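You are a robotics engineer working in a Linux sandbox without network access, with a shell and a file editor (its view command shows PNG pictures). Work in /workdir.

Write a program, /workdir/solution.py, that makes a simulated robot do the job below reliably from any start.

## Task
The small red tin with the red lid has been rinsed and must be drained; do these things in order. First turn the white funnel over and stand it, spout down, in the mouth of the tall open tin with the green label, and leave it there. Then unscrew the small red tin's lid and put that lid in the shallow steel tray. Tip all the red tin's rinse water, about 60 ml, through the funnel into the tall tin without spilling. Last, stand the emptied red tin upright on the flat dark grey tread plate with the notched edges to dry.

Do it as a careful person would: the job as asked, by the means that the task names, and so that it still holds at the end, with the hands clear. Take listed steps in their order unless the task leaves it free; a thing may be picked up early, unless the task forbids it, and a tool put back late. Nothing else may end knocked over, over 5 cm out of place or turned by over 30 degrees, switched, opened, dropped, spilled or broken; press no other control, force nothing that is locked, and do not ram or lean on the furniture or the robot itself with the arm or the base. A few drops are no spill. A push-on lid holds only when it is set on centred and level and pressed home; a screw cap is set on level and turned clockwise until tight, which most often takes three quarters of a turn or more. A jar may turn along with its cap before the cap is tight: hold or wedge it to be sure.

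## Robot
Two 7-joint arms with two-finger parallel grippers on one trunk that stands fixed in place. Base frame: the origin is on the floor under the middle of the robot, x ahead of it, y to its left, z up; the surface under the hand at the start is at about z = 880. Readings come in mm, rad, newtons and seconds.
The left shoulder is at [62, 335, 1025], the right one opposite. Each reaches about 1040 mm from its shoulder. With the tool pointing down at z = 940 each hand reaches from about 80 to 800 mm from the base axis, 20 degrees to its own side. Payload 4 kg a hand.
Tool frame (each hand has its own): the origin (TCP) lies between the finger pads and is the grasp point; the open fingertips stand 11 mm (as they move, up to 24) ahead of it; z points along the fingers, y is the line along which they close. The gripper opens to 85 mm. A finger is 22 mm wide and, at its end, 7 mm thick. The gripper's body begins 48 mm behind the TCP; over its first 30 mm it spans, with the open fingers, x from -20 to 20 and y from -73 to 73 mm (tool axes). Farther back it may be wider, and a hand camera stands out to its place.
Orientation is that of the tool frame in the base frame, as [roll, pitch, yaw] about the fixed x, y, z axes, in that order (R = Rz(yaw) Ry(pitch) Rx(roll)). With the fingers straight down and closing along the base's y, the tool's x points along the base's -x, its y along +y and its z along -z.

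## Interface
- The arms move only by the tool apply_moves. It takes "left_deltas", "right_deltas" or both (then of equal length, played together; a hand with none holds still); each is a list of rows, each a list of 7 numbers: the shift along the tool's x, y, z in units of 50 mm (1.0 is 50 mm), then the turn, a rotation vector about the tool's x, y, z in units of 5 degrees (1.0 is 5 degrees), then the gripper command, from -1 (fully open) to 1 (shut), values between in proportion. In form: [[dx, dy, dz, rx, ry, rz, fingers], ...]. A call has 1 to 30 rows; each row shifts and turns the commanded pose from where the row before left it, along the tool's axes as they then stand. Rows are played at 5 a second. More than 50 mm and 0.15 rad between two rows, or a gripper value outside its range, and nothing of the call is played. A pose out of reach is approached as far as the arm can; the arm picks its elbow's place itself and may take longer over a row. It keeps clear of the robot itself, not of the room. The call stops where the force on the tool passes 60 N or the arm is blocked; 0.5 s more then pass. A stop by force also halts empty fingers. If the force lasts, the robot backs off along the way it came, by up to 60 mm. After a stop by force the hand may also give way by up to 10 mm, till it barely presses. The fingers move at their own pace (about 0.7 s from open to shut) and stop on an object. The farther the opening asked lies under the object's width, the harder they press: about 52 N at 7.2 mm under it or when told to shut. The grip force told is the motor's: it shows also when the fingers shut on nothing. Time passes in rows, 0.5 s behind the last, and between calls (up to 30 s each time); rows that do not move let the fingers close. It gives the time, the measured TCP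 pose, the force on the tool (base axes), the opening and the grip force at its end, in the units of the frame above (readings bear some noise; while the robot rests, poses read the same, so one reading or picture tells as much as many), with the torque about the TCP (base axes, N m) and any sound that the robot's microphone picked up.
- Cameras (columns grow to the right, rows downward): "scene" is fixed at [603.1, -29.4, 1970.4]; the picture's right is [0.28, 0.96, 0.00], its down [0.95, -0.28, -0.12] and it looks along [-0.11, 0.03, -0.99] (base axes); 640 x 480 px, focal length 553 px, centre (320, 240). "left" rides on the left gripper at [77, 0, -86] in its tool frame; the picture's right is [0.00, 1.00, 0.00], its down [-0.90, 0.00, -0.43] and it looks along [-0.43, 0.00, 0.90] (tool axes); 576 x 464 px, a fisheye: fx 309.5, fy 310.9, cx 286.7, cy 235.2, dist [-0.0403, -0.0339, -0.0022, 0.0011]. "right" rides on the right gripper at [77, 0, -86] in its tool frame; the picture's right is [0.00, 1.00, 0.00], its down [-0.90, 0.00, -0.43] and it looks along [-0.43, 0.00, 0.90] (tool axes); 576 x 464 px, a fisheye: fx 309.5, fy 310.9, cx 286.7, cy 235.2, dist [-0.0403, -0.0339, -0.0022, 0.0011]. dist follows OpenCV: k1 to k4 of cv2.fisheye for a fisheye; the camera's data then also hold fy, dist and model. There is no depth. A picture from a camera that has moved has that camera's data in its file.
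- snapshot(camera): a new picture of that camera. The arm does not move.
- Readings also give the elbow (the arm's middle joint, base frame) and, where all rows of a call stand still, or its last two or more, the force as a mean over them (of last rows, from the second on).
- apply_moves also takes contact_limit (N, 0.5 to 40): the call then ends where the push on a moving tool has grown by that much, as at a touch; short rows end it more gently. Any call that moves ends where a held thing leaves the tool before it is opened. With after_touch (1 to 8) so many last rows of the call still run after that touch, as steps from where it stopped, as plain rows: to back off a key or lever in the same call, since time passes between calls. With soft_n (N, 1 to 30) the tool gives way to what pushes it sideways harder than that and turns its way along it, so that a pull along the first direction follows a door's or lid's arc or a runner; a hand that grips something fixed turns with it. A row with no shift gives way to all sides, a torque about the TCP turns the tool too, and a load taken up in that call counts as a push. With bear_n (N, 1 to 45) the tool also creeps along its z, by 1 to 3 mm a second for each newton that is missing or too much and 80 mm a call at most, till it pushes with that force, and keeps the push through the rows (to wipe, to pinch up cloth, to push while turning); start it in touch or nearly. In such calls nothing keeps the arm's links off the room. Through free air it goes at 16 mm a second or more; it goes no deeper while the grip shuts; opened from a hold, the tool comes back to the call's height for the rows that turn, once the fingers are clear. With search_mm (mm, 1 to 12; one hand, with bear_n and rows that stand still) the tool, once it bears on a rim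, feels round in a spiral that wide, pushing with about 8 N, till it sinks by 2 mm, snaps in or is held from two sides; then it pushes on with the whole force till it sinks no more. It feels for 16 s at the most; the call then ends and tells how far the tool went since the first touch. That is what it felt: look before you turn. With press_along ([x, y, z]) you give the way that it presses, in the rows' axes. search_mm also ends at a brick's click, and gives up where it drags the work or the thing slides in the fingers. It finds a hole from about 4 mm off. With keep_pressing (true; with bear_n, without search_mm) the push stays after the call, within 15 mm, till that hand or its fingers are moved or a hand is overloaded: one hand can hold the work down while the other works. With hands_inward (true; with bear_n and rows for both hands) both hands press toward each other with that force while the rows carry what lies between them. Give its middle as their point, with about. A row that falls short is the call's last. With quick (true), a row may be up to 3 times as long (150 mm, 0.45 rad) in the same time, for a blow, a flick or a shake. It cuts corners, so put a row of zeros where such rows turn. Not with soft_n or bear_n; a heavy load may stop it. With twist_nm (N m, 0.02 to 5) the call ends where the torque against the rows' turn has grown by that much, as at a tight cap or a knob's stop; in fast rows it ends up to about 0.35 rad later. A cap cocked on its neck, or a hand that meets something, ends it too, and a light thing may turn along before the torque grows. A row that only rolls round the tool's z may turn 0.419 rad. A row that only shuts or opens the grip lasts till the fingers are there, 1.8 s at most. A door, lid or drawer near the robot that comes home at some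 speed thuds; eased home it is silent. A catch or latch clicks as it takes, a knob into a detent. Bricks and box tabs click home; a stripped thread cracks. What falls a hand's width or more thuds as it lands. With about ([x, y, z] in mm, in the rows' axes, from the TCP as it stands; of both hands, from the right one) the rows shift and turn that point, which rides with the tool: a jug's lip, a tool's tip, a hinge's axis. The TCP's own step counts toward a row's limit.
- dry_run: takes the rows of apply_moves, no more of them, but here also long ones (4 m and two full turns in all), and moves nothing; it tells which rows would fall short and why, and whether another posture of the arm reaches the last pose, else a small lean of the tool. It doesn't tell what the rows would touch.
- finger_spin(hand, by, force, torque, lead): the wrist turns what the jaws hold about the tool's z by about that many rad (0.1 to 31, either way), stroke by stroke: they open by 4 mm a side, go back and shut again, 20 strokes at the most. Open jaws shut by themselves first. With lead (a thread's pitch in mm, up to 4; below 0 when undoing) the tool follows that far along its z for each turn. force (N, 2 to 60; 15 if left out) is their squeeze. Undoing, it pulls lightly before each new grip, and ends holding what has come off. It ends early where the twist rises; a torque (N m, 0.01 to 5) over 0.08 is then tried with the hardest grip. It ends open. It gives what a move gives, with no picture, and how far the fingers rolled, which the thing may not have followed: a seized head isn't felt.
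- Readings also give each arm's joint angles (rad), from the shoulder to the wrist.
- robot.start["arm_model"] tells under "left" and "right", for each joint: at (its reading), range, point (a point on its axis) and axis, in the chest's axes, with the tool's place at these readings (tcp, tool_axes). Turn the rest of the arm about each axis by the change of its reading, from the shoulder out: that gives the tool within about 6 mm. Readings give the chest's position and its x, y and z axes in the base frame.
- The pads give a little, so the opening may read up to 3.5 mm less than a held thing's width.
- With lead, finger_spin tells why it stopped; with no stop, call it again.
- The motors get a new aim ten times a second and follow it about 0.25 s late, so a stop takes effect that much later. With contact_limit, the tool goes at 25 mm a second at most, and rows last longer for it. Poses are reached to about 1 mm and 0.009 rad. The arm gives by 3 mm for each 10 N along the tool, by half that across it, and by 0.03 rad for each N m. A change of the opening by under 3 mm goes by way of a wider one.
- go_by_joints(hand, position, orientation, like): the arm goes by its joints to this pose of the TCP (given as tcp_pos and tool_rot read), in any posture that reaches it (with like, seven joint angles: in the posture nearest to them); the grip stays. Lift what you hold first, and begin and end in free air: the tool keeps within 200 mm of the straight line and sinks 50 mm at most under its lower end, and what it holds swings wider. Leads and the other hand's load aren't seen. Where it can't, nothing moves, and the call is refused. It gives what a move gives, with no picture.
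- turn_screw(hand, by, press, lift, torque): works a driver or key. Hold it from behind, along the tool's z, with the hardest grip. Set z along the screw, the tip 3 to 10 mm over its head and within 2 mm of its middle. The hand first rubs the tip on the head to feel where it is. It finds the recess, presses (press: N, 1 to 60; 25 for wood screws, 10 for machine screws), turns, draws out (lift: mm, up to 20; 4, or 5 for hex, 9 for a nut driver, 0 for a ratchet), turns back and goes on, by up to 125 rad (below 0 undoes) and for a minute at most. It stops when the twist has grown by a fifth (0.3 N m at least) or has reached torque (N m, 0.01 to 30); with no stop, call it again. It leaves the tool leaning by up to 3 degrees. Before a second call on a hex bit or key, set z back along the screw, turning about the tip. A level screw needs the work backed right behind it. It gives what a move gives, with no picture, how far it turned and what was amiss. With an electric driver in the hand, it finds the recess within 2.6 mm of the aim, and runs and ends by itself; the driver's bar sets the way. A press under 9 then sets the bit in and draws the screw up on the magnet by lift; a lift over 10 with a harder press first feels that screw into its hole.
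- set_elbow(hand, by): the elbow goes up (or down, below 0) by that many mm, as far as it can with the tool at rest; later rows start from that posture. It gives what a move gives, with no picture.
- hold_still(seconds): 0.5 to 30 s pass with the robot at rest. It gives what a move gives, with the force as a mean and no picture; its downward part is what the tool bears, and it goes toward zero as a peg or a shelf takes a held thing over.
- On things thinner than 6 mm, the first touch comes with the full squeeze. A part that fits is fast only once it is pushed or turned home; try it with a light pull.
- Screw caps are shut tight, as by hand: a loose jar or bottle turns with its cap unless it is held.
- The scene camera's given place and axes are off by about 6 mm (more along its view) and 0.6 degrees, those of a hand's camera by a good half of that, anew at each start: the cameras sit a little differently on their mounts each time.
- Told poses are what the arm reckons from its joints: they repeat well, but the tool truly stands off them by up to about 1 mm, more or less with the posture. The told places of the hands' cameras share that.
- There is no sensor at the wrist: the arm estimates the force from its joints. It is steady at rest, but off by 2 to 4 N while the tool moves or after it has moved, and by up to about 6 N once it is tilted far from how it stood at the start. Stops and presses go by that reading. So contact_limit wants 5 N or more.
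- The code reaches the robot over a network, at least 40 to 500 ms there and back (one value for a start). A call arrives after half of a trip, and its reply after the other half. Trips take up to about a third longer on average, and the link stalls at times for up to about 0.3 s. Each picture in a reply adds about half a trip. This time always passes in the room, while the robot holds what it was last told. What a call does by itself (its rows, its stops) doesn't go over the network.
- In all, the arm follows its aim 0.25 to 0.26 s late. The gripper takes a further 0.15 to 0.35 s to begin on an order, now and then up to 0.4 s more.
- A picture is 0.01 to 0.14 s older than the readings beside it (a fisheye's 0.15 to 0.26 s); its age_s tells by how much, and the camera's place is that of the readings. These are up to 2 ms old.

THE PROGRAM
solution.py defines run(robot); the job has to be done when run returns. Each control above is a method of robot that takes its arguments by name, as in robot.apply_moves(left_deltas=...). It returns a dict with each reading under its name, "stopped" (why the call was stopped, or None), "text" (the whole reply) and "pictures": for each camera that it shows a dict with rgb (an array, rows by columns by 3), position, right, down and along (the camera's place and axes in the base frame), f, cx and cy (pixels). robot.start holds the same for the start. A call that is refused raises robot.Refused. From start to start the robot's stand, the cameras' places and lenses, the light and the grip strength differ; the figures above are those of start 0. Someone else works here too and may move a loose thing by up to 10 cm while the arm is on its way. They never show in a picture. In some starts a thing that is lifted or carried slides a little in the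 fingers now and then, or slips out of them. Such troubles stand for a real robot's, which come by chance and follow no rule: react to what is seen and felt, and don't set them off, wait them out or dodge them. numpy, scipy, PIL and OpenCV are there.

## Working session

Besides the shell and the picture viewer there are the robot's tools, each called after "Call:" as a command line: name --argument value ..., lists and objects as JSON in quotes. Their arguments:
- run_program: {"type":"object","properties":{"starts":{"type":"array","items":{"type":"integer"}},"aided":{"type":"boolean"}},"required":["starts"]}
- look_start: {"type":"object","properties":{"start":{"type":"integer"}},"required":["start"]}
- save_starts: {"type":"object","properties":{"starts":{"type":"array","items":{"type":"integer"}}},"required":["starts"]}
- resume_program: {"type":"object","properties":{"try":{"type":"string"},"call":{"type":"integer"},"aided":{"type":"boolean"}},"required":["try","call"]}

Start 0 reads:
t: 0.0
left_tcp_pos: [338.4, 162.0, 1248.9]
left_tool_rot: [-3.14, 0.0, 3.14]
left_ft_force: [0.0, 0.0, 0.0]
left_ft_torque: [0.0, 0.0, 0.0]
left_opening: 85.2
left_grasp_force: 0.0
left_joint angles: [0.466, 0.079, -0.084, 1.121, 0.005, 1.943, 2.597]
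left_elbow: [91.8, 320.0, 1444.0]
right_tcp_pos: [347.9, -143.5, 1248.9]
right_tool_rot: [3.141, 0.0, -3.142]
right_ft_force: [0.0, 0.0, 0.0]
right_ft_torque: [0.0, 0.0, 0.0]
right_opening: 85.2
right_grasp_force: 0.0
right_joint angles: [0.518, 0.124, -0.065, 1.07, 0.009, 1.95, 2.56]
right_elbow: [107.0, -309.0, 1442.0]
chest position: [-0.1, 0.0, 1024.8]
chest axes: [[1.0, -0.0002, 0.0], [0.0002, 1.0, 0.0], [0.0, 0.0, 1.0]]
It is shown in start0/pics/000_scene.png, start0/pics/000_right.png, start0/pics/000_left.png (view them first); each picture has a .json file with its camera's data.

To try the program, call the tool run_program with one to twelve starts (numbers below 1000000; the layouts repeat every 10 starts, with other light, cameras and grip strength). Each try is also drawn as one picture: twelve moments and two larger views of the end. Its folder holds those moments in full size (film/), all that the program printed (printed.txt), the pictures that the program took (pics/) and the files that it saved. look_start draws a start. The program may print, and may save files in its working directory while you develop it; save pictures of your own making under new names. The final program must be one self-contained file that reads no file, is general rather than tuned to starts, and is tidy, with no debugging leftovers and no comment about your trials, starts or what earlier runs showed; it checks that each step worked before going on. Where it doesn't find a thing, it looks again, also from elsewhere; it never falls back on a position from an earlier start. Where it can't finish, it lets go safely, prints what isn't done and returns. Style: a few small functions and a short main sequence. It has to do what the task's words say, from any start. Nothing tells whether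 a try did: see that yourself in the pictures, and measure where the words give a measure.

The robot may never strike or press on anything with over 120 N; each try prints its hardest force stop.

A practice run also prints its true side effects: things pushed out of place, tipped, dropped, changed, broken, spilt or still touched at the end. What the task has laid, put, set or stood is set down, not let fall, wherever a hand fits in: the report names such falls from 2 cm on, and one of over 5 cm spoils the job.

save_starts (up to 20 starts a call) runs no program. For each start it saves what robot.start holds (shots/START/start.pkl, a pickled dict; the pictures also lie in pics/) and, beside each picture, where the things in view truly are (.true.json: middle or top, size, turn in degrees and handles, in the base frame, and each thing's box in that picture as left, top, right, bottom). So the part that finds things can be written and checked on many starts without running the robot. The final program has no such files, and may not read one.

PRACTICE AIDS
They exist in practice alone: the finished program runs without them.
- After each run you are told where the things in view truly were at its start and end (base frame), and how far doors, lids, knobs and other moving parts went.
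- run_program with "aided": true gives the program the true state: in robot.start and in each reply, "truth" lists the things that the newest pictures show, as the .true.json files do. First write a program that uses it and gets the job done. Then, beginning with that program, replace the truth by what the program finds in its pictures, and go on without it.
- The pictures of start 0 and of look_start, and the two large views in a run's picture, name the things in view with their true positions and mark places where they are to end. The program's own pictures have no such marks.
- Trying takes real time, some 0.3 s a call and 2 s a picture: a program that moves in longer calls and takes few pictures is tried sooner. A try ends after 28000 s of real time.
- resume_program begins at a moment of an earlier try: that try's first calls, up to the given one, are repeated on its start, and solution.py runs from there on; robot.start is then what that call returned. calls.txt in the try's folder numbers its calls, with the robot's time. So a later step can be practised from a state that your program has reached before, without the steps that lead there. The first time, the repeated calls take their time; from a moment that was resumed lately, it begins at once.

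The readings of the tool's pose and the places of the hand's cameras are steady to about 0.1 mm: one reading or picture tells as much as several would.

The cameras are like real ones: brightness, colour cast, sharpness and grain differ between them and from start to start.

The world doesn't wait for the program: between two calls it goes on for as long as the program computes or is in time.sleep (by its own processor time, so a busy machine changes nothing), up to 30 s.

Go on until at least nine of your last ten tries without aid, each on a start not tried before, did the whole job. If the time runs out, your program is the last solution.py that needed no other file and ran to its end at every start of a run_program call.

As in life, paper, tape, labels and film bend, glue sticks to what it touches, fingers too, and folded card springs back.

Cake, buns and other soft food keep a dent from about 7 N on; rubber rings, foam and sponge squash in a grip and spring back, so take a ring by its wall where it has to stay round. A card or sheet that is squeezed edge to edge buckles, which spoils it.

```bash
cd /workdir; ls -laR . | head -50; cat start0/pics/*.json; nproc; free -g; python3 -c "import cv2, numpy, scipy; print(cv2.__version__, numpy.__version__, scipy.__version__)"; pip list 2>/dev/null
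```

```text
.:
total 16
drwxr-xr-x  4 agent agent 4096 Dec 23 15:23 .
drwxr-xr-x 22 root  root  4096 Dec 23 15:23 ..
drwxr-xr-x  2 agent agent 4096 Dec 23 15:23 pics
drwxr-xr-x  3 agent agent 4096 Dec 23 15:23 start0

./pics:
total 8
drwxr-xr-x 2 agent agent 4096 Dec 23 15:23 .
drwxr-xr-x 4 agent agent 4096 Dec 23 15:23 ..

./start0:
total 12
drwxr-xr-x 3 agent agent 4096 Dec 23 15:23 .
drwxr-xr-x 4 agent agent 4096 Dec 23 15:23 ..
drwxr-xr-x 2 agent agent 4096 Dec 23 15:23 pics

./start0/pics:
total 1212
drwxr-xr-x 2 agent agent   4096 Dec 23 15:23 .
drwxr-xr-x 3 agent agent   4096 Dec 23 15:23 ..
-rw-r--r-- 1 agent agent    272 Jan  1  1970 000_left.json
-rw-r--r-- 1 agent agent 317193 Jan  1  1970 000_left.png
-rw-r--r-- 1 agent agent    270 Jan  1  1970 000_right.json
-rw-r--r-- 1 agent agent 386353 Jan  1  1970 000_right.png
-rw-r--r-- 1 agent agent    194 Jan  1  1970 000_scene.json
-rw-r--r-- 1 agent agent 509039 Jan  1  1970 000_scene.png
{"position": [260.7, 160.5, 1335.1], "right": [0.0019, 1.0, -0.001], "down": [0.9022, -0.0013, 0.4314], "along": [0.4314, -0.0018, -0.9022], "f": 309.5, "cx": 286.7, "cy": 235.2, "fy": 310.9, "dist": [-0.0403, -0.0339, -0.0022, 0.0011], "model": "fisheye", "age_s": 0.183}{"position": [270.6, -143.0, 1335.4], "right": [0.0009, 1.0, 0.0], "down": [0.9021, -0.0008, 0.4315], "along": [0.4315, -0.0005, -0.9021], "f": 309.5, "cx": 286.7, "cy": 235.2, "fy": 310.9, "dist": [-0.0403, -0.0339, -0.0022, 0.0011], "model": "fisheye", "age_s": 0.232}{"position": [603.1, -29.4, 1970.4], "right": [0.2807, 0.9598, 0.0], "down": [0.9531, -0.2787, -0.1181], "along": [-0.1133, 0.0331, -0.993], "f": 552.7, "cx": 320.0, "cy": 240.0, "age_s": 0.028}2
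               total        used        free      shared  buff/cache   available
Mem:               3           0           3           0           0           3
Swap:              0           0           0
4.12.0 2.3.5 1.16.1
```

View /workdir/start0/pics/000_scene.png

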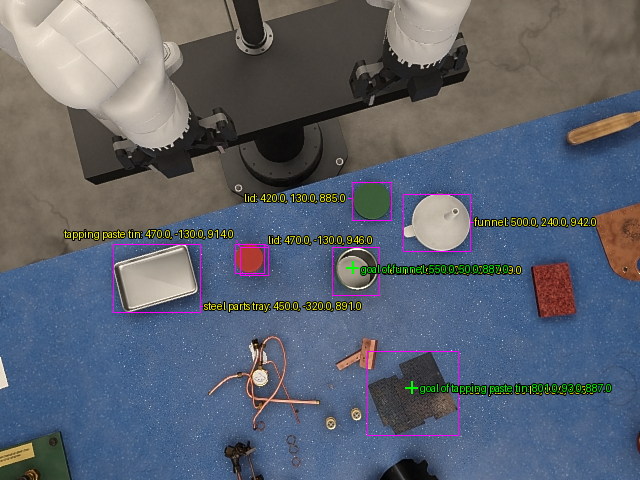

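View /workdir/start0/pics/000_left.png

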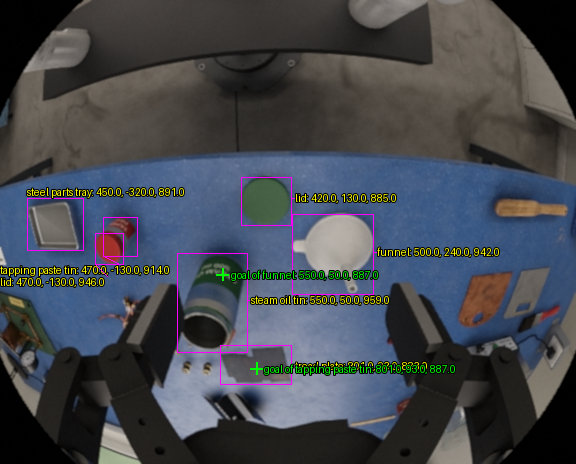

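View /workdir/start0/pics/000_right.png

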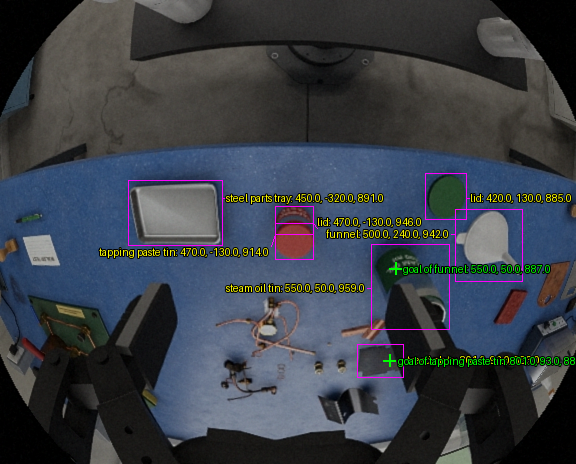

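Call:
save_starts --starts '[0,1,2,3,4,5,6,7,8,9,10,11,12,13,14,15,16,17,18,19]'

```text
shots/0: start.pkl, pics/000_scene.true.json, pics/000_right.true.json, pics/000_left.true.json
shots/1: start.pkl, pics/000_scene.true.json, pics/000_right.true.json, pics/000_left.true.json
shots/2: start.pkl, pics/000_scene.true.json, pics/000_right.true.json, pics/000_left.true.json
shots/3: start.pkl, pics/000_scene.true.json, pics/000_right.true.json, pics/000_left.true.json
shots/4: start.pkl, pics/000_scene.true.json, pics/000_right.true.json, pics/000_left.true.json
shots/5: start.pkl, pics/000_scene.true.json, pics/000_right.true.json, pics/000_left.true.json
shots/6: start.pkl, pics/000_scene.true.json, pics/000_right.true.json, pics/000_left.true.json
shots/7: start.pkl, pics/000_scene.true.json, pics/000_right.true.json, pics/000_left.true.json
shots/8: start.pkl, pics/000_scene.true.json, pics/000_right.true.json, pics/000_left.true.json
shots/9: start.pkl, pics/000_scene.true.json, pics/000_right.true.json, pics/000_left.true.json
shots/10: start.pkl, pics/000_scene.true.json, pics/000_right.true.json, pics/000_left.true.json
shots/11: start.pkl, pics/000_scene.true.json, pics/000_right.true.json, pics/000_left.true.json
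shots/12: start.pkl, pics/000_scene.true.json, pics/000_right.true.json, pics/000_left.true.json
shots/13: start.pkl, pics/000_scene.true.json, pics/000_right.true.json, pics/000_left.true.json
shots/14: start.pkl, pics/000_scene.true.json, pics/000_right.true.json, pics/000_left.true.json
shots/15: start.pkl, pics/000_scene.true.json, pics/000_right.true.json, pics/000_left.true.json
shots/16: start.pkl, pics/000_scene.true.json, pics/000_right.true.json, pics/000_left.true.json
shots/17: start.pkl, pics/000_scene.true.json, pics/000_right.true.json, pics/000_left.true.json
shots/18: start.pkl, pics/000_scene.true.json, pics/000_right.true.json, pics/000_left.true.json
shots/19: start.pkl, pics/000_scene.true.json, pics/000_right.true.json, pics/000_left.true.json
```

```bash
cd /workdir; ls -R shots/0; cat shots/0/pics/000_scene.true.json; echo; python3 -c "
import pickle
d=pickle.load(open('shots/0/start.pkl','rb'))
for k,v in d.items():
    if k=='pictures':
        for c,p in v.items(): print(c,{a:(b if a!='rgb' else b.shape) for a,b in p.items()})
    else: print(k,repr(v))
"
```

```text
shots/0:
pics
start.pkl

shots/0/pics:
000_left.json
000_left.png
000_left.true.json
000_right.json
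000_right.png
000_right.true.json
000_scene.json
000_scene.png
000_scene.true.json
{"time_s": 0.0, "things": [{"name": "funnel", "centre": [500.0, 240.0, 942.0], "size": [135.0, 115.0, 125.0], "yaw": -90.0, "tilt": 0, "foot_top_z": [880.0, 1005.0], "box": [403, 194, 470, 251]}, {"name": "steam oil tin", "centre": [550.0, 50.0, 959.0], "size": [80.0, 80.0, 158.0], "yaw": -90.0, "tilt": 0, "foot_top_z": [880.0, 1038.0], "box": [332, 247, 379, 295]}, {"name": "tapping paste tin", "centre": [470.0, -130.0, 914.0], "size": [56.0, 56.0, 68.0], "yaw": -90.0, "tilt": 0, "foot_top_z": [880.0, 948.0], "box": [240, 247, 268, 275]}, {"name": "tread plate", "centre": [801.0, 93.0, 883.0], "size": [154.0, 131.0, 5.0], "yaw": -90.0, "tilt": 0, "foot_top_z": [880.0, 885.0], "box": [367, 351, 458, 435]}, {"name": "lid", "centre": [470.0, -130.0, 946.0], "size": [53.0, 53.0, 10.0], "yaw": -90.0, "tilt": 0, "foot_top_z": [941.0, 951.0], "box": [235, 244, 264, 273]}, {"name": "lid", "centre": [420.0, 130.0, 885.0], "size": [76.0, 76.0, 10.0], "yaw": -90.0, "tilt": 0, "foot_top_z": [880.0, 890.0], "box": [352, 182, 391, 220]}, {"name": "steel parts tray", "centre": [450.0, -320.0, 891.0], "size": [150.0, 100.0, 22.0], "yaw": -90.0, "tilt": 0, "foot_top_z": [880.0, 902.0], "box": [113, 244, 200, 312]}]}
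stopped None
text 't: 0.0\nleft_tcp_pos: [338.4, 162.0, 1248.9]\nleft_tool_rot: [-3.14, 0.0, 3.14]\nleft_ft_force: [0.0, 0.0, 0.0]\nleft_ft_torque: [0.0, 0.0, 0.0]\nleft_opening: 85.2\nleft_grasp_force: 0.0\nleft_joint angles: [0.466, 0.079, -0.084, 1.121, 0.005, 1.943, 2.597]\nleft_elbow: [91.8, 320.0, 1444.0]\nright_tcp_pos: [347.9, -143.5, 1248.9]\nright_tool_rot: [3.141, 0.0, -3.142]\nright_ft_force: [0.0, 0.0, 0.0]\nright_ft_torque: [0.0, 0.0, 0.0]\nright_opening: 85.2\nright_grasp_force: 0.0\nright_joint angles: [0.518, 0.124, -0.065, 1.07, 0.009, 1.95, 2.56]\nright_elbow: [107.0, -309.0, 1442.0]\nchest position: [-0.1, 0.0, 1024.8]\nchest axes: [[1.0, -0.0002, 0.0], [0.0002, 1.0, 0.0], [0.0, 0.0, 1.0]]'
t 0.0
left_tcp_pos [338.4, 162.0, 1248.9]
left_tool_rot [-3.14, 0.0, 3.14]
left_ft_force [0.0, 0.0, 0.0]
left_ft_torque [0.0, 0.0, 0.0]
left_opening 85.2
left_grasp_force 0.0
left_joint angles [0.466, 0.079, -0.084, 1.121, 0.005, 1.943, 2.597]
left_elbow [91.8, 320.0, 1444.0]
right_tcp_pos [347.9, -143.5, 1248.9]
right_tool_rot [3.141, 0.0, -3.142]
right_ft_force [0.0, 0.0, 0.0]
right_ft_torque [0.0, 0.0, 0.0]
right_opening 85.2
right_grasp_force 0.0
right_joint angles [0.518, 0.124, -0.065, 1.07, 0.009, 1.95, 2.56]
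right_elbow [107.0, -309.0, 1442.0]
chest position [-0.1, 0.0, 1024.8]
chest axes [[1.0, -0.0002, 0.0], [0.0002, 1.0, 0.0], [0.0, 0.0, 1.0]]
scene {'position': array([ 603.1,  -29.4, 1970.4]), 'right': array([0.2807, 0.9598, 0.    ]), 'down': array([ 0.9531, -0.2787, -0.1181]), 'along': array([-0.1133,  0.0331, -0.993 ]), 'f': 552.7, 'cx': 320.0, 'cy': 240.0, 'age_s': 0.028, 'rgb': (480, 640, 3)}
right {'position': array([ 270.6, -143. , 1335.4]), 'right': array([9.e-04, 1.e+00, 0.e+00]), 'down': array([ 9.021e-01, -8.000e-04,  4.315e-01]), 'along': array([ 4.315e-01, -5.000e-04, -9.021e-01]), 'f': 309.5, 'cx': 286.7, 'cy': 235.2, 'fy': 310.9, 'dist': array([-0.0403, -0.0339, -0.0022,  0.0011]), 'model': 'fisheye', 'age_s': 0.232, 'rgb': (464, 576, 3)}
left {'position': array([ 260.7,  160.5, 1335.1]), 'right': array([ 0.0019,  1.    , -0.001 ]), 'down': array([ 0.9022, -0.0013,  0.4314]), 'along': array([ 0.4314, -0.0018, -0.9022]), 'f': 309.5, 'cx': 286.7, 'cy': 235.2, 'fy': 310.9, 'dist': array([-0.0403, -0.0339, -0.0022,  0.0011]), 'model': 'fisheye', 'age_s': 0.183, 'rgb': (464, 576, 3)}
arm_model {'left': {'at': [0.4653, 0.07941, -0.0829, 1.1198, 0.00593, 1.94238, 2.5974], 'range': [[-3.05433, 3.05433], [-2.19911, 2.19911], [-3.05433, 3.05433], [0.03491, 2.53073], [-3.05433, 3.05433], [-2.04204, 2.04204], [-3.05433, 3.05433]], 'point': [[60.0, 330.0, -128.4], [62.4, 334.8, 0.0], [80.2, 333.0, 209.7], [91.8, 320.1, 419.5], [254.5, 213.9, 495.3], [338.7, 162.6, 533.7], [338.6, 162.3, 366.3]], 'axis': [[0.0, 0.0, -1.0], [0.4486, 0.8937, 0.0], [0.0708, -0.0356, 0.9969], [0.5209, 0.8536, -0.0066], [0.7965, -0.4832, 0.3633], [0.519, 0.8548, -0.0011], [-0.0004, -0.001, -1.0]], 'slides': [False, False, False, False, False, False, False], 'tcp': [338.5, 162.1, 224.2], 'tool_axes':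 [[-1.0, 0.0015, 0.0004], [0.0015, 1.0, -0.001], [-0.0004, -0.001, -1.0]]}, 'right': {'at': [0.51871, 0.12339, -0.06528, 1.06989, 0.00855, 1.94866, 2.56092], 'range': [[-3.05433, 3.05433], [-2.19911, 2.19911], [-3.05433, 3.05433], [0.03491, 2.53073], [-3.05433, 3.05433], [-2.04204, 2.04204], [-3.05433, 3.05433]], 'point': [[60.0, -330.0, -128.4], [62.7, -334.7, 0.0], [88.3, -327.4, 208.8], [107.3, -309.2, 417.6], [265.8, -197.7, 494.6], [348.0, -143.5, 533.6], [347.9, -143.4, 366.2]], 'axis': [[0.0, 0.0, 1.0], [-0.4958, 0.8684, 0.0], [-0.1068, -0.061, -0.9924], [-0.5511, 0.8344, 0.008], [-0.7772, -0.5097, -0.3689], [-0.5484, 0.8362, 0.0], [0.0001, 0.0, 1.0]], 'slides': [False, False, False, False, False, False, False], 'tcp': [347.9, -143.4, 224.1], 'tool_axes': [[-1.0, 0.0003, 0.0001], [0.0003, 1.0, 0.0], [-0.0001, 0.0, -1.0]]}}
```

```bash
cd /workdir; python3 -c "
import json
for s in range(20):
    d=json.load(open(f'shots/{s}/pics/000_scene.true.json'))
    print(s)
    for t in (d if isinstance(d,list) else d.get('things',d)): print('   ',{k:v for k,v in t.items() if k!='box'} if isinstance(t,dict) else t)
"; python3 -c "
from PIL import Image
for g in range(2):
    W=Image.new('RGB',(640*3,480*2))
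    for i in range(6):
        s=g*6+i
        W.paste(Image.open(f'/workdir/shots/{s}/pics/000_scene.png'),((i%3)*640,(i//3)*480))
    W.save(f'/tmp/m{g}.png')
"
```

```text
0
    {'name': 'funnel', 'centre': [500.0, 240.0, 942.0], 'size': [135.0, 115.0, 125.0], 'yaw': -90.0, 'tilt': 0, 'foot_top_z': [880.0, 1005.0]}
    {'name': 'steam oil tin', 'centre': [550.0, 50.0, 959.0], 'size': [80.0, 80.0, 158.0], 'yaw': -90.0, 'tilt': 0, 'foot_top_z': [880.0, 1038.0]}
    {'name': 'tapping paste tin', 'centre': [470.0, -130.0, 914.0], 'size': [56.0, 56.0, 68.0], 'yaw': -90.0, 'tilt': 0, 'foot_top_z': [880.0, 948.0]}
    {'name': 'tread plate', 'centre': [801.0, 93.0, 883.0], 'size': [154.0, 131.0, 5.0], 'yaw': -90.0, 'tilt': 0, 'foot_top_z': [880.0, 885.0]}
    {'name': 'lid', 'centre': [470.0, -130.0, 946.0], 'size': [53.0, 53.0, 10.0], 'yaw': -90.0, 'tilt': 0, 'foot_top_z': [941.0, 951.0]}
    {'name': 'lid', 'centre': [420.0, 130.0, 885.0], 'size': [76.0, 76.0, 10.0], 'yaw': -90.0, 'tilt': 0, 'foot_top_z': [880.0, 890.0]}
    {'name': 'steel parts tray', 'centre': [450.0, -320.0, 891.0], 'size': [150.0, 100.0, 22.0], 'yaw': -90.0, 'tilt': 0, 'foot_top_z': [880.0, 902.0]}
1
    {'name': 'funnel', 'centre': [450.0, 240.0, 942.0], 'size': [135.0, 115.0, 125.0], 'yaw': -90.0, 'tilt': 0, 'foot_top_z': [880.0, 1005.0]}
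    {'name': 'steam oil tin', 'centre': [500.0, 50.0, 959.0], 'size': [80.0, 80.0, 158.0], 'yaw': -90.0, 'tilt': 0, 'foot_top_z': [880.0, 1038.0]}
    {'name': 'tapping paste tin', 'centre': [420.0, -130.0, 914.0], 'size': [56.0, 56.0, 68.0], 'yaw': -90.0, 'tilt': 0, 'foot_top_z': [880.0, 948.0]}
    {'name': 'tread plate', 'centre': [751.0, 93.0, 883.0], 'size': [154.0, 131.0, 5.0], 'yaw': -90.0, 'tilt': 0, 'foot_top_z': [880.0, 885.0]}
    {'name': 'lid', 'centre': [420.0, -130.0, 946.0], 'size': [53.0, 53.0, 10.0], 'yaw': -90.0, 'tilt': 0, 'foot_top_z': [941.0, 951.0]}
    {'name': 'lid', 'centre': [370.0, 130.0, 885.0], 'size': [76.0, 76.0, 10.0], 'yaw': -90.0, 'tilt': 0, 'foot_top_z': [880.0, 890.0]}
    {'name': 'steel parts tray', 'centre': [400.0, -320.0, 891.0], 'size': [150.0, 100.0, 22.0], 'yaw': -90.0, 'tilt': 0, 'foot_top_z': [880.0, 902.0]}
2
    {'name': 'funnel', 'centre': [500.0, 190.0, 942.0], 'size': [135.0, 115.0, 125.0], 'yaw': -90.0, 'tilt': 0, 'foot_top_z': [880.0, 1005.0]}
    {'name': 'steam oil tin', 'centre': [550.0, 0.0, 959.0], 'size': [80.0, 80.0, 158.0], 'yaw': -90.0, 'tilt': 0, 'foot_top_z': [880.0, 1038.0]}
    {'name': 'tapping paste tin', 'centre': [470.0, -180.0, 914.0], 'size': [56.0, 56.0, 68.0], 'yaw': -90.0, 'tilt': 0, 'foot_top_z': [880.0, 948.0]}
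    {'name': 'tread plate', 'centre': [801.0, 43.0, 883.0], 'size': [154.0, 131.0, 5.0], 'yaw': -90.0, 'tilt': 0, 'foot_top_z': [880.0, 885.0]}
    {'name': 'lid', 'centre': [470.0, -180.0, 946.0], 'size': [53.0, 53.0, 10.0], 'yaw': -90.0, 'tilt': 0, 'foot_top_z': [941.0, 951.0]}
    {'name': 'lid', 'centre': [420.0, 80.0, 885.0], 'size': [76.0, 76.0, 10.0], 'yaw': -90.0, 'tilt': 0, 'foot_top_z': [880.0, 890.0]}
    {'name': 'steel parts tray', 'centre': [450.0, -370.0, 891.0], 'size': [150.0, 100.0, 22.0], 'yaw': -90.0, 'tilt': 0, 'foot_top_z': [880.0, 902.0]}
3
    {'name': 'funnel', 'centre': [500.0, 240.0, 942.0], 'size': [135.0, 115.0, 125.0], 'yaw': -90.0, 'tilt': 0, 'foot_top_z': [880.0, 1005.0]}
    {'name': 'steam oil tin', 'centre': [550.0, 50.0, 959.0], 'size': [80.0, 80.0, 158.0], 'yaw': -90.0, 'tilt': 0, 'foot_top_z': [880.0, 1038.0]}
    {'name': 'tapping paste tin', 'centre': [470.0, -130.0, 914.0], 'size': [56.0, 56.0, 68.0], 'yaw': -90.0, 'tilt': 0, 'foot_top_z': [880.0, 948.0]}
    {'name': 'tread plate', 'centre': [801.0, 93.0, 883.0], 'size': [154.0, 131.0, 5.0], 'yaw': -90.0, 'tilt': 0, 'foot_top_z': [880.0, 885.0]}
    {'name': 'lid', 'centre': [470.0, -130.0, 946.0], 'size': [53.0, 53.0, 10.0], 'yaw': -90.0, 'tilt': 0, 'foot_top_z': [941.0, 951.0]}
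    {'name': 'lid', 'centre': [420.0, 130.0, 885.0], 'size': [76.0, 76.0, 10.0], 'yaw': -90.0, 'tilt': 0, 'foot_top_z': [880.0, 890.0]}
    {'name': 'steel parts tray', 'centre': [450.0, -320.0, 891.0], 'size': [150.0, 100.0, 22.0], 'yaw': -90.0, 'tilt': 0, 'foot_top_z': [880.0, 902.0]}
4
    {'name': 'funnel', 'centre': [450.0, 240.0, 942.0], 'size': [135.0, 115.0, 125.0], 'yaw': -90.0, 'tilt': 0, 'foot_top_z': [880.0, 1005.0]}
    {'name': 'steam oil tin', 'centre': [500.0, 50.0, 959.0], 'size': [80.0, 80.0, 158.0], 'yaw': -90.0, 'tilt': 0, 'foot_top_z': [880.0, 1038.0]}
    {'name': 'tapping paste tin', 'centre': [420.0, -130.0, 914.0], 'size': [56.0, 56.0, 68.0], 'yaw': -90.0, 'tilt': 0, 'foot_top_z': [880.0, 948.0]}
    {'name': 'tread plate', 'centre': [751.0, 93.0, 883.0], 'size': [154.0, 131.0, 5.0], 'yaw': -90.0, 'tilt': 0, 'foot_top_z': [880.0, 885.0]}
    {'name': 'lid', 'centre': [420.0, -130.0, 946.0], 'size': [53.0, 53.0, 10.0], 'yaw': -90.0, 'tilt': 0, 'foot_top_z': [941.0, 951.0]}
    {'name': 'lid', 'centre': [370.0, 130.0, 885.0], 'size': [76.0, 76.0, 10.0], 'yaw': -90.0, 'tilt': 0, 'foot_top_z': [880.0, 890.0]}
    {'name': 'steel parts tray', 'centre': [400.0, -320.0, 891.0], 'size': [150.0, 100.0, 22.0], 'yaw': -90.0, 'tilt': 0, 'foot_top_z': [880.0, 902.0]}
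5
    {'name': 'funnel', 'centre': [500.0, 190.0, 942.0], 'size': [135.0, 115.0, 125.0], 'yaw': -90.0, 'tilt': 0, 'foot_top_z': [880.0, 1005.0]}
    {'name': 'steam oil tin', 'centre': [550.0, 0.0, 959.0], 'size': [80.0, 80.0, 158.0], 'yaw': -90.0, 'tilt': 0, 'foot_top_z': [880.0, 1038.0]}
    {'name': 'tapping paste tin', 'centre': [470.0, -180.0, 914.0], 'size': [56.0, 56.0, 68.0], 'yaw': -90.0, 'tilt': 0, 'foot_top_z': [880.0, 948.0]}
    {'name': 'tread plate', 'centre': [801.0, 43.0, 883.0], 'size': [154.0, 131.0, 5.0], 'yaw': -90.0, 'tilt': 0, 'foot_top_z': [880.0, 885.0]}
    {'name': 'lid', 'centre': [470.0, -180.0, 946.0], 'size': [53.0, 53.0, 10.0], 'yaw': -90.0, 'tilt': 0, 'foot_top_z': [941.0, 951.0]}
    {'name': 'lid', 'centre': [420.0, 80.0, 885.0], 'size': [76.0, 76.0, 10.0], 'yaw': -90.0, 'tilt': 0, 'foot_top_z': [880.0, 890.0]}
    {'name': 'steel parts tray', 'centre': [450.0, -370.0, 891.0], 'size': [150.0, 100.0, 22.0], 'yaw': -90.0, 'tilt': 0, 'foot_top_z': [880.0, 902.0]}
6
    {'name': 'funnel', 'centre': [500.0, 240.0, 942.0], 'size': [135.0, 115.0, 125.0], 'yaw': -90.0, 'tilt': 0, 'foot_top_z': [880.0, 1005.0]}
    {'name': 'steam oil tin', 'centre': [550.0, 50.0, 959.0], 'size': [80.0, 80.0, 158.0], 'yaw': -90.0, 'tilt': 0, 'foot_top_z': [880.0, 1038.0]}
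    {'name': 'tapping paste tin', 'centre': [470.0, -130.0, 914.0], 'size': [56.0, 56.0, 68.0], 'yaw': -90.0, 'tilt': 0, 'foot_top_z': [880.0, 948.0]}
    {'name': 'tread plate', 'centre': [801.0, 93.0, 883.0], 'size': [154.0, 131.0, 5.0], 'yaw': -90.0, 'tilt': 0, 'foot_top_z': [880.0, 885.0]}
    {'name': 'lid', 'centre': [470.0, -130.0, 946.0], 'size': [53.0, 53.0, 10.0], 'yaw': -90.0, 'tilt': 0, 'foot_top_z': [941.0, 951.0]}
    {'name': 'lid', 'centre': [420.0, 130.0, 885.0], 'size': [76.0, 76.0, 10.0], 'yaw': -90.0, 'tilt': 0, 'foot_top_z': [880.0, 890.0]}
    {'name': 'steel parts tray', 'centre': [450.0, -320.0, 891.0], 'size': [150.0, 100.0, 22.0], 'yaw': -90.0, 'tilt': 0, 'foot_top_z': [880.0, 902.0]}
7
    {'name': 'funnel', 'centre': [450.0, 240.0, 942.0], 'size': [135.0, 115.0, 125.0], 'yaw': -90.0, 'tilt': 0, 'foot_top_z': [880.0, 1005.0]}
    {'name': 'steam oil tin', 'centre': [500.0, 50.0, 959.0], 'size': [80.0, 80.0, 158.0], 'yaw': -90.0, 'tilt': 0, 'foot_top_z': [880.0, 1038.0]}
    {'name': 'tapping paste tin', 'centre': [420.0, -130.0, 914.0], 'size': [56.0, 56.0, 68.0], 'yaw': -90.0, 'tilt': 0, 'foot_top_z': [880.0, 948.0]}
    {'name': 'tread plate', 'centre': [751.0, 93.0, 883.0], 'size': [154.0, 131.0, 5.0], 'yaw': -90.0, 'tilt': 0, 'foot_top_z': [880.0, 885.0]}
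    {'name': 'lid', 'centre': [420.0, -130.0, 946.0], 'size': [53.0, 53.0, 10.0], 'yaw': -90.0, 'tilt': 0, 'foot_top_z': [941.0, 951.0]}
    {'name': 'lid', 'centre': [370.0, 130.0, 885.0], 'size': [76.0, 76.0, 10.0], 'yaw': -90.0, 'tilt': 0, 'foot_top_z': [880.0, 890.0]}
    {'name': 'steel parts tray', 'centre': [400.0, -320.0, 891.0], 'size': [150.0, 100.0, 22.0], 'yaw': -90.0, 'tilt': 0, 'foot_top_z': [880.0, 902.0]}
8
    {'name': 'funnel', 'centre': [500.0, 190.0, 942.0], 'size': [135.0, 115.0, 125.0], 'yaw': -90.0, 'tilt': 0, 'foot_top_z': [880.0, 1005.0]}
    {'name': 'steam oil tin', 'centre': [550.0, 0.0, 959.0], 'size': [80.0, 80.0, 158.0], 'yaw': -90.0, 'tilt': 0, 'foot_top_z': [880.0, 1038.0]}
    {'name': 'tapping paste tin', 'centre': [470.0, -180.0, 914.0], 'size': [56.0, 56.0, 68.0], 'yaw': -90.0, 'tilt': 0, 'foot_top_z': [880.0, 948.0]}
    {'name': 'tread plate', 'centre': [801.0, 43.0, 883.0], 'size': [154.0, 131.0, 5.0], 'yaw': -90.0, 'tilt': 0, 'foot_top_z': [880.0, 885.0]}
    {'name': 'lid', 'centre': [470.0, -180.0, 946.0], 'size': [53.0, 53.0, 10.0], 'yaw': -90.0, 'tilt': 0, 'foot_top_z': [941.0, 951.0]}
    {'name': 'lid', 'centre': [420.0, 80.0, 885.0], 'size': [76.0, 76.0, 10.0], 'yaw': -90.0, 'tilt': 0, 'foot_top_z': [880.0, 890.0]}
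    {'name': 'steel parts tray', 'centre': [450.0, -370.0, 891.0], 'size': [150.0, 100.0, 22.0], 'yaw': -90.0, 'tilt': 0, 'foot_top_z': [880.0, 902.0]}
9
    {'name': 'funnel', 'centre': [500.0, 240.0, 942.0], 'size': [135.0, 115.0, 125.0], 'yaw': -90.0, 'tilt': 0, 'foot_top_z': [880.0, 1005.0]}
    {'name': 'steam oil tin', 'centre': [550.0, 50.0, 959.0], 'size': [80.0, 80.0, 158.0], 'yaw': -90.0, 'tilt': 0, 'foot_top_z': [880.0, 1038.0]}
    {'name': 'tapping paste tin', 'centre': [470.0, -130.0, 914.0], 'size': [56.0, 56.0, 68.0], 'yaw': -90.0, 'tilt': 0, 'foot_top_z': [880.0, 948.0]}
    {'name': 'tread plate', 'centre': [801.0, 93.0, 883.0], 'size': [154.0, 131.0, 5.0], 'yaw': -90.0, 'tilt': 0, 'foot_top_z': [880.0, 885.0]}
    {'name': 'lid', 'centre': [470.0, -130.0, 946.0], 'size': [53.0, 53.0, 10.0], 'yaw': -90.0, 'tilt': 0, 'foot_top_z': [941.0, 951.0]}
    {'name': 'lid', 'centre': [420.0, 130.0, 885.0], 'size': [76.0, 76.0, 10.0], 'yaw': -90.0, 'tilt': 0, 'foot_top_z': [880.0, 890.0]}
    {'name': 'steel parts tray', 'centre': [450.0, -320.0, 891.0], 'size': [150.0, 100.0, 22.0], 'yaw': -90.0, 'tilt': 0, 'foot_top_z': [880.0, 902.0]}
10
    {'name': 'funnel', 'centre': [500.0, 240.0, 942.0], 'size': [135.0, 115.0, 125.0], 'yaw': -90.0, 'tilt': 0, 'foot_top_z': [880.0, 1005.0]}
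    {'name': 'steam oil tin', 'centre': [550.0, 50.0, 959.0], 'size': [80.0, 80.0, 158.0], 'yaw': -90.0, 'tilt': 0, 'foot_top_z': [880.0, 1038.0]}
    {'name': 'tapping paste tin', 'centre': [470.0, -130.0, 914.0], 'size': [56.0, 56.0, 68.0], 'yaw': -90.0, 'tilt': 0, 'foot_top_z': [880.0, 948.0]}
    {'name': 'tread plate', 'centre': [801.0, 93.0, 883.0], 'size': [154.0, 131.0, 5.0], 'yaw': -90.0, 'tilt': 0, 'foot_top_z': [880.0, 885.0]}
    {'name': 'lid', 'centre': [470.0, -130.0, 946.0], 'size': [53.0, 53.0, 10.0], 'yaw': -90.0, 'tilt': 0, 'foot_top_z': [941.0, 951.0]}
    {'name': 'lid', 'centre': [420.0, 130.0, 885.0], 'size': [76.0, 76.0, 10.0], 'yaw': -90.0, 'tilt': 0, 'foot_top_z': [880.0, 890.0]}
    {'name': 'steel parts tray', 'centre': [450.0, -320.0, 891.0], 'size': [150.0, 100.0, 22.0], 'yaw': -90.0, 'tilt': 0, 'foot_top_z': [880.0, 902.0]}
11
    {'name': 'funnel', 'centre': [450.0, 240.0, 942.0], 'size': [135.0, 115.0, 125.0], 'yaw': -90.0, 'tilt': 0, 'foot_top_z': [880.0, 1005.0]}
    {'name': 'steam oil tin', 'centre': [500.0, 50.0, 959.0], 'size': [80.0, 80.0, 158.0], 'yaw': -90.0, 'tilt': 0, 'foot_top_z': [880.0, 1038.0]}
    {'name': 'tapping paste tin', 'centre': [420.0, -130.0, 914.0], 'size': [56.0, 56.0, 68.0], 'yaw': -90.0, 'tilt': 0, 'foot_top_z': [880.0, 948.0]}
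    {'name': 'tread plate', 'centre': [751.0, 93.0, 883.0], 'size': [154.0, 131.0, 5.0], 'yaw': -90.0, 'tilt': 0, 'foot_top_z': [880.0, 885.0]}
    {'name': 'lid', 'centre': [420.0, -130.0, 946.0], 'size': [53.0, 53.0, 10.0], 'yaw': -90.0, 'tilt': 0, 'foot_top_z': [941.0, 951.0]}
    {'name': 'lid', 'centre': [370.0, 130.0, 885.0], 'size': [76.0, 76.0, 10.0], 'yaw': -90.0, 'tilt': 0, 'foot_top_z': [880.0, 890.0]}
    {'name': 'steel parts tray', 'centre': [400.0, -320.0, 891.0], 'size': [150.0, 100.0, 22.0], 'yaw': -90.0, 'tilt': 0, 'foot_top_z': [880.0, 902.0]}
12
    {'name': 'funnel', 'centre': [500.0, 190.0, 942.0], 'size': [135.0, 115.0, 125.0], 'yaw': -90.0, 'tilt': 0, 'foot_top_z': [880.0, 1005.0]}
    {'name': 'steam oil tin', 'centre': [550.0, 0.0, 959.0], 'size': [80.0, 80.0, 158.0], 'yaw': -90.0, 'tilt': 0, 'foot_top_z': [880.0, 1038.0]}
    {'name': 'tapping paste tin', 'centre': [470.0, -180.0, 914.0], 'size': [56.0, 56.0, 68.0], 'yaw': -90.0, 'tilt': 0, 'foot_top_z': [880.0, 948.0]}
    {'name': 'tread plate', 'centre': [801.0, 43.0, 883.0], 'size': [154.0, 131.0, 5.0], 'yaw': -90.0, 'tilt': 0, 'foot_top_z': [880.0, 885.0]}
    {'name': 'lid', 'centre': [470.0, -180.0, 946.0], 'size': [53.0, 53.0, 10.0], 'yaw': -90.0, 'tilt': 0, 'foot_top_z': [941.0, 951.0]}
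    {'name': 'lid', 'centre': [420.0, 80.0, 885.0], 'size': [76.0, 76.0, 10.0], 'yaw': -90.0, 'tilt': 0, 'foot_top_z': [880.0, 890.0]}
    {'name': 'steel parts tray', 'centre': [450.0, -370.0, 891.0], 'size': [150.0, 100.0, 22.0], 'yaw': -90.0, 'tilt': 0, 'foot_top_z': [880.0, 902.0]}
13
    {'name': 'funnel', 'centre': [500.0, 240.0, 942.0], 'size': [135.0, 115.0, 125.0], 'yaw': -90.0, 'tilt': 0, 'foot_top_z': [880.0, 1005.0]}
    {'name': 'steam oil tin', 'centre': [550.0, 50.0, 959.0], 'size': [80.0, 80.0, 158.0], 'yaw': -90.0, 'tilt': 0, 'foot_top_z': [880.0, 1038.0]}
    {'name': 'tapping paste tin', 'centre': [470.0, -130.0, 914.0], 'size': [56.0, 56.0, 68.0], 'yaw': -90.0, 'tilt': 0, 'foot_top_z': [880.0, 948.0]}
    {'name': 'tread plate', 'centre': [801.0, 93.0, 883.0], 'size': [154.0, 131.0, 5.0], 'yaw': -90.0, 'tilt': 0, 'foot_top_z': [880.0, 885.0]}
    {'name': 'lid', 'centre': [470.0, -130.0, 946.0], 'size': [53.0, 53.0, 10.0], 'yaw': -90.0, 'tilt': 0, 'foot_top_z': [941.0, 951.0]}
    {'name': 'lid', 'centre': [420.0, 130.0, 885.0], 'size': [76.0, 76.0, 10.0], 'yaw': -90.0, 'tilt': 0, 'foot_top_z': [880.0, 890.0]}
    {'name': 'steel parts tray', 'centre': [450.0, -320.0, 891.0], 'size': [150.0, 100.0, 22.0], 'yaw': -90.0, 'tilt': 0, 'foot_top_z': [880.0, 902.0]}
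14
    {'name': 'funnel', 'centre': [450.0, 240.0, 942.0], 'size': [135.0, 115.0, 125.0], 'yaw': -90.0, 'tilt': 0, 'foot_top_z': [880.0, 1005.0]}
    {'name': 'steam oil tin', 'centre': [500.0, 50.0, 959.0], 'size': [80.0, 80.0, 158.0], 'yaw': -90.0, 'tilt': 0, 'foot_top_z': [880.0, 1038.0]}
    {'name': 'tapping paste tin', 'centre': [420.0, -130.0, 914.0], 'size': [56.0, 56.0, 68.0], 'yaw': -90.0, 'tilt': 0, 'foot_top_z': [880.0, 948.0]}
    {'name': 'tread plate', 'centre': [751.0, 93.0, 883.0], 'size': [154.0, 131.0, 5.0], 'yaw': -90.0, 'tilt': 0, 'foot_top_z': [880.0, 885.0]}
    {'name': 'lid', 'centre': [420.0, -130.0, 946.0], 'size': [53.0, 53.0, 10.0], 'yaw': -90.0, 'tilt': 0, 'foot_top_z': [941.0, 951.0]}
    {'name': 'lid', 'centre': [370.0, 130.0, 885.0], 'size': [76.0, 76.0, 10.0], 'yaw': -90.0, 'tilt': 0, 'foot_top_z': [880.0, 890.0]}
    {'name': 'steel parts tray', 'centre': [400.0, -320.0, 891.0], 'size': [150.0, 100.0, 22.0], 'yaw': -90.0, 'tilt': 0, 'foot_top_z': [880.0, 902.0]}
15
    {'name': 'funnel', 'centre': [500.0, 190.0, 942.0], 'size': [135.0, 115.0, 125.0], 'yaw': -90.0, 'tilt': 0, 'foot_top_z': [880.0, 1005.0]}
    {'name': 'steam oil tin', 'centre': [550.0, 0.0, 959.0], 'size': [80.0, 80.0, 158.0], 'yaw': -90.0, 'tilt': 0, 'foot_top_z': [880.0, 1038.0]}
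    {'name': 'tapping paste tin', 'centre': [470.0, -180.0, 914.0], 'size': [56.0, 56.0, 68.0], 'yaw': -90.0, 'tilt': 0, 'foot_top_z': [880.0, 948.0]}
    {'name': 'tread plate', 'centre': [801.0, 43.0, 883.0], 'size': [154.0, 131.0, 5.0], 'yaw': -90.0, 'tilt': 0, 'foot_top_z': [880.0, 885.0]}
    {'name': 'lid', 'centre': [470.0, -180.0, 946.0], 'size': [53.0, 53.0, 10.0], 'yaw': -90.0, 'tilt': 0, 'foot_top_z': [941.0, 951.0]}
    {'name': 'lid', 'centre': [420.0, 80.0, 885.0], 'size': [76.0, 76.0, 10.0], 'yaw': -90.0, 'tilt': 0, 'foot_top_z': [880.0, 890.0]}
    {'name': 'steel parts tray', 'centre': [450.0, -370.0, 891.0], 'size': [150.0, 100.0, 22.0], 'yaw': -90.0, 'tilt': 0, 'foot_top_z': [880.0, 902.0]}
16
    {'name': 'funnel', 'centre': [500.0, 240.0, 942.0], 'size': [135.0, 115.0, 125.0], 'yaw': -90.0, 'tilt': 0, 'foot_top_z': [880.0, 1005.0]}
    {'name': 'steam oil tin', 'centre': [550.0, 50.0, 959.0], 'size': [80.0, 80.0, 158.0], 'yaw': -90.0, 'tilt': 0, 'foot_top_z': [880.0, 1038.0]}
    {'name': 'tapping paste tin', 'centre': [470.0, -130.0, 914.0], 'size': [56.0, 56.0, 68.0], 'yaw': -90.0, 'tilt': 0, 'foot_top_z': [880.0, 948.0]}
    {'name': 'tread plate', 'centre': [801.0, 93.0, 883.0], 'size': [154.0, 131.0, 5.0], 'yaw': -90.0, 'tilt': 0, 'foot_top_z': [880.0, 885.0]}
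    {'name': 'lid', 'centre': [470.0, -130.0, 946.0], 'size': [53.0, 53.0, 10.0], 'yaw': -90.0, 'tilt': 0, 'foot_top_z': [941.0, 951.0]}
    {'name': 'lid', 'centre': [420.0, 130.0, 885.0], 'size': [76.0, 76.0, 10.0], 'yaw': -90.0, 'tilt': 0, 'foot_top_z': [880.0, 890.0]}
    {'name': 'steel parts tray', 'centre': [450.0, -320.0, 891.0], 'size': [150.0, 100.0, 22.0], 'yaw': -90.0, 'tilt': 0, 'foot_top_z': [880.0, 902.0]}
17
    {'name': 'funnel', 'centre': [450.0, 240.0, 942.0], 'size': [135.0, 115.0, 125.0], 'yaw': -90.0, 'tilt': 0, 'foot_top_z': [880.0, 1005.0]}
    {'name': 'steam oil tin', 'centre': [500.0, 50.0, 959.0], 'size': [80.0, 80.0, 158.0], 'yaw': -90.0, 'tilt': 0, 'foot_top_z': [880.0, 1038.0]}
    {'name': 'tapping paste tin', 'centre': [420.0, -130.0, 914.0], 'size': [56.0, 56.0, 68.0], 'yaw': -90.0, 'tilt': 0, 'foot_top_z': [880.0, 948.0]}
    {'name': 'tread plate', 'centre': [751.0, 93.0, 883.0], 'size': [154.0, 131.0, 5.0], 'yaw': -90.0, 'tilt': 0, 'foot_top_z': [880.0, 885.0]}
    {'name': 'lid', 'centre': [420.0, -130.0, 946.0], 'size': [53.0, 53.0, 10.0], 'yaw': -90.0, 'tilt': 0, 'foot_top_z': [941.0, 951.0]}
    {'name': 'lid', 'centre': [370.0, 130.0, 885.0], 'size': [76.0, 76.0, 10.0], 'yaw': -90.0, 'tilt': 0, 'foot_top_z': [880.0, 890.0]}
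    {'name': 'steel parts tray', 'centre': [400.0, -320.0, 891.0], 'size': [150.0, 100.0, 22.0], 'yaw': -90.0, 'tilt': 0, 'foot_top_z': [880.0, 902.0]}
18
    {'name': 'funnel', 'centre': [500.0, 190.0, 942.0], 'size': [135.0, 115.0, 125.0], 'yaw': -90.0, 'tilt': 0, 'foot_top_z': [880.0, 1005.0]}
    {'name': 'steam oil tin', 'centre': [550.0, 0.0, 959.0], 'size': [80.0, 80.0, 158.0], 'yaw': -90.0, 'tilt': 0, 'foot_top_z': [880.0, 1038.0]}
    {'name': 'tapping paste tin', 'centre': [470.0, -180.0, 914.0], 'size': [56.0, 56.0, 68.0], 'yaw': -90.0, 'tilt': 0, 'foot_top_z': [880.0, 948.0]}
    {'name': 'tread plate', 'centre': [801.0, 43.0, 883.0], 'size': [154.0, 131.0, 5.0], 'yaw': -90.0, 'tilt': 0, 'foot_top_z': [880.0, 885.0]}
    {'name': 'lid', 'centre': [470.0, -180.0, 946.0], 'size': [53.0, 53.0, 10.0], 'yaw': -90.0, 'tilt': 0, 'foot_top_z': [941.0, 951.0]}
    {'name': 'lid', 'centre': [420.0, 80.0, 885.0], 'size': [76.0, 76.0, 10.0], 'yaw': -90.0, 'tilt': 0, 'foot_top_z': [880.0, 890.0]}
19
    {'name': 'funnel', 'centre': [500.0, 240.0, 942.0], 'size': [135.0, 115.0, 125.0], 'yaw': -90.0, 'tilt': 0, 'foot_top_z': [880.0, 1005.0]}
    {'name': 'steam oil tin', 'centre': [550.0, 50.0, 959.0], 'size': [80.0, 80.0, 158.0], 'yaw': -90.0, 'tilt': 0, 'foot_top_z': [880.0, 1038.0]}
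    {'name': 'tapping paste tin', 'centre': [470.0, -130.0, 914.0], 'size': [56.0, 56.0, 68.0], 'yaw': -90.0, 'tilt': 0, 'foot_top_z': [880.0, 948.0]}
    {'name': 'tread plate', 'centre': [801.0, 93.0, 883.0], 'size': [154.0, 131.0, 5.0], 'yaw': -90.0, 'tilt': 0, 'foot_top_z': [880.0, 885.0]}
    {'name': 'lid', 'centre': [470.0, -130.0, 946.0], 'size': [53.0, 53.0, 10.0], 'yaw': -90.0, 'tilt': 0, 'foot_top_z': [941.0, 951.0]}
    {'name': 'lid', 'centre': [420.0, 130.0, 885.0], 'size': [76.0, 76.0, 10.0], 'yaw': -90.0, 'tilt': 0, 'foot_top_z': [880.0, 890.0]}
    {'name': 'steel parts tray', 'centre': [450.0, -320.0, 891.0], 'size': [150.0, 100.0, 22.0], 'yaw': -90.0, 'tilt': 0, 'foot_top_z': [880.0, 902.0]}
```

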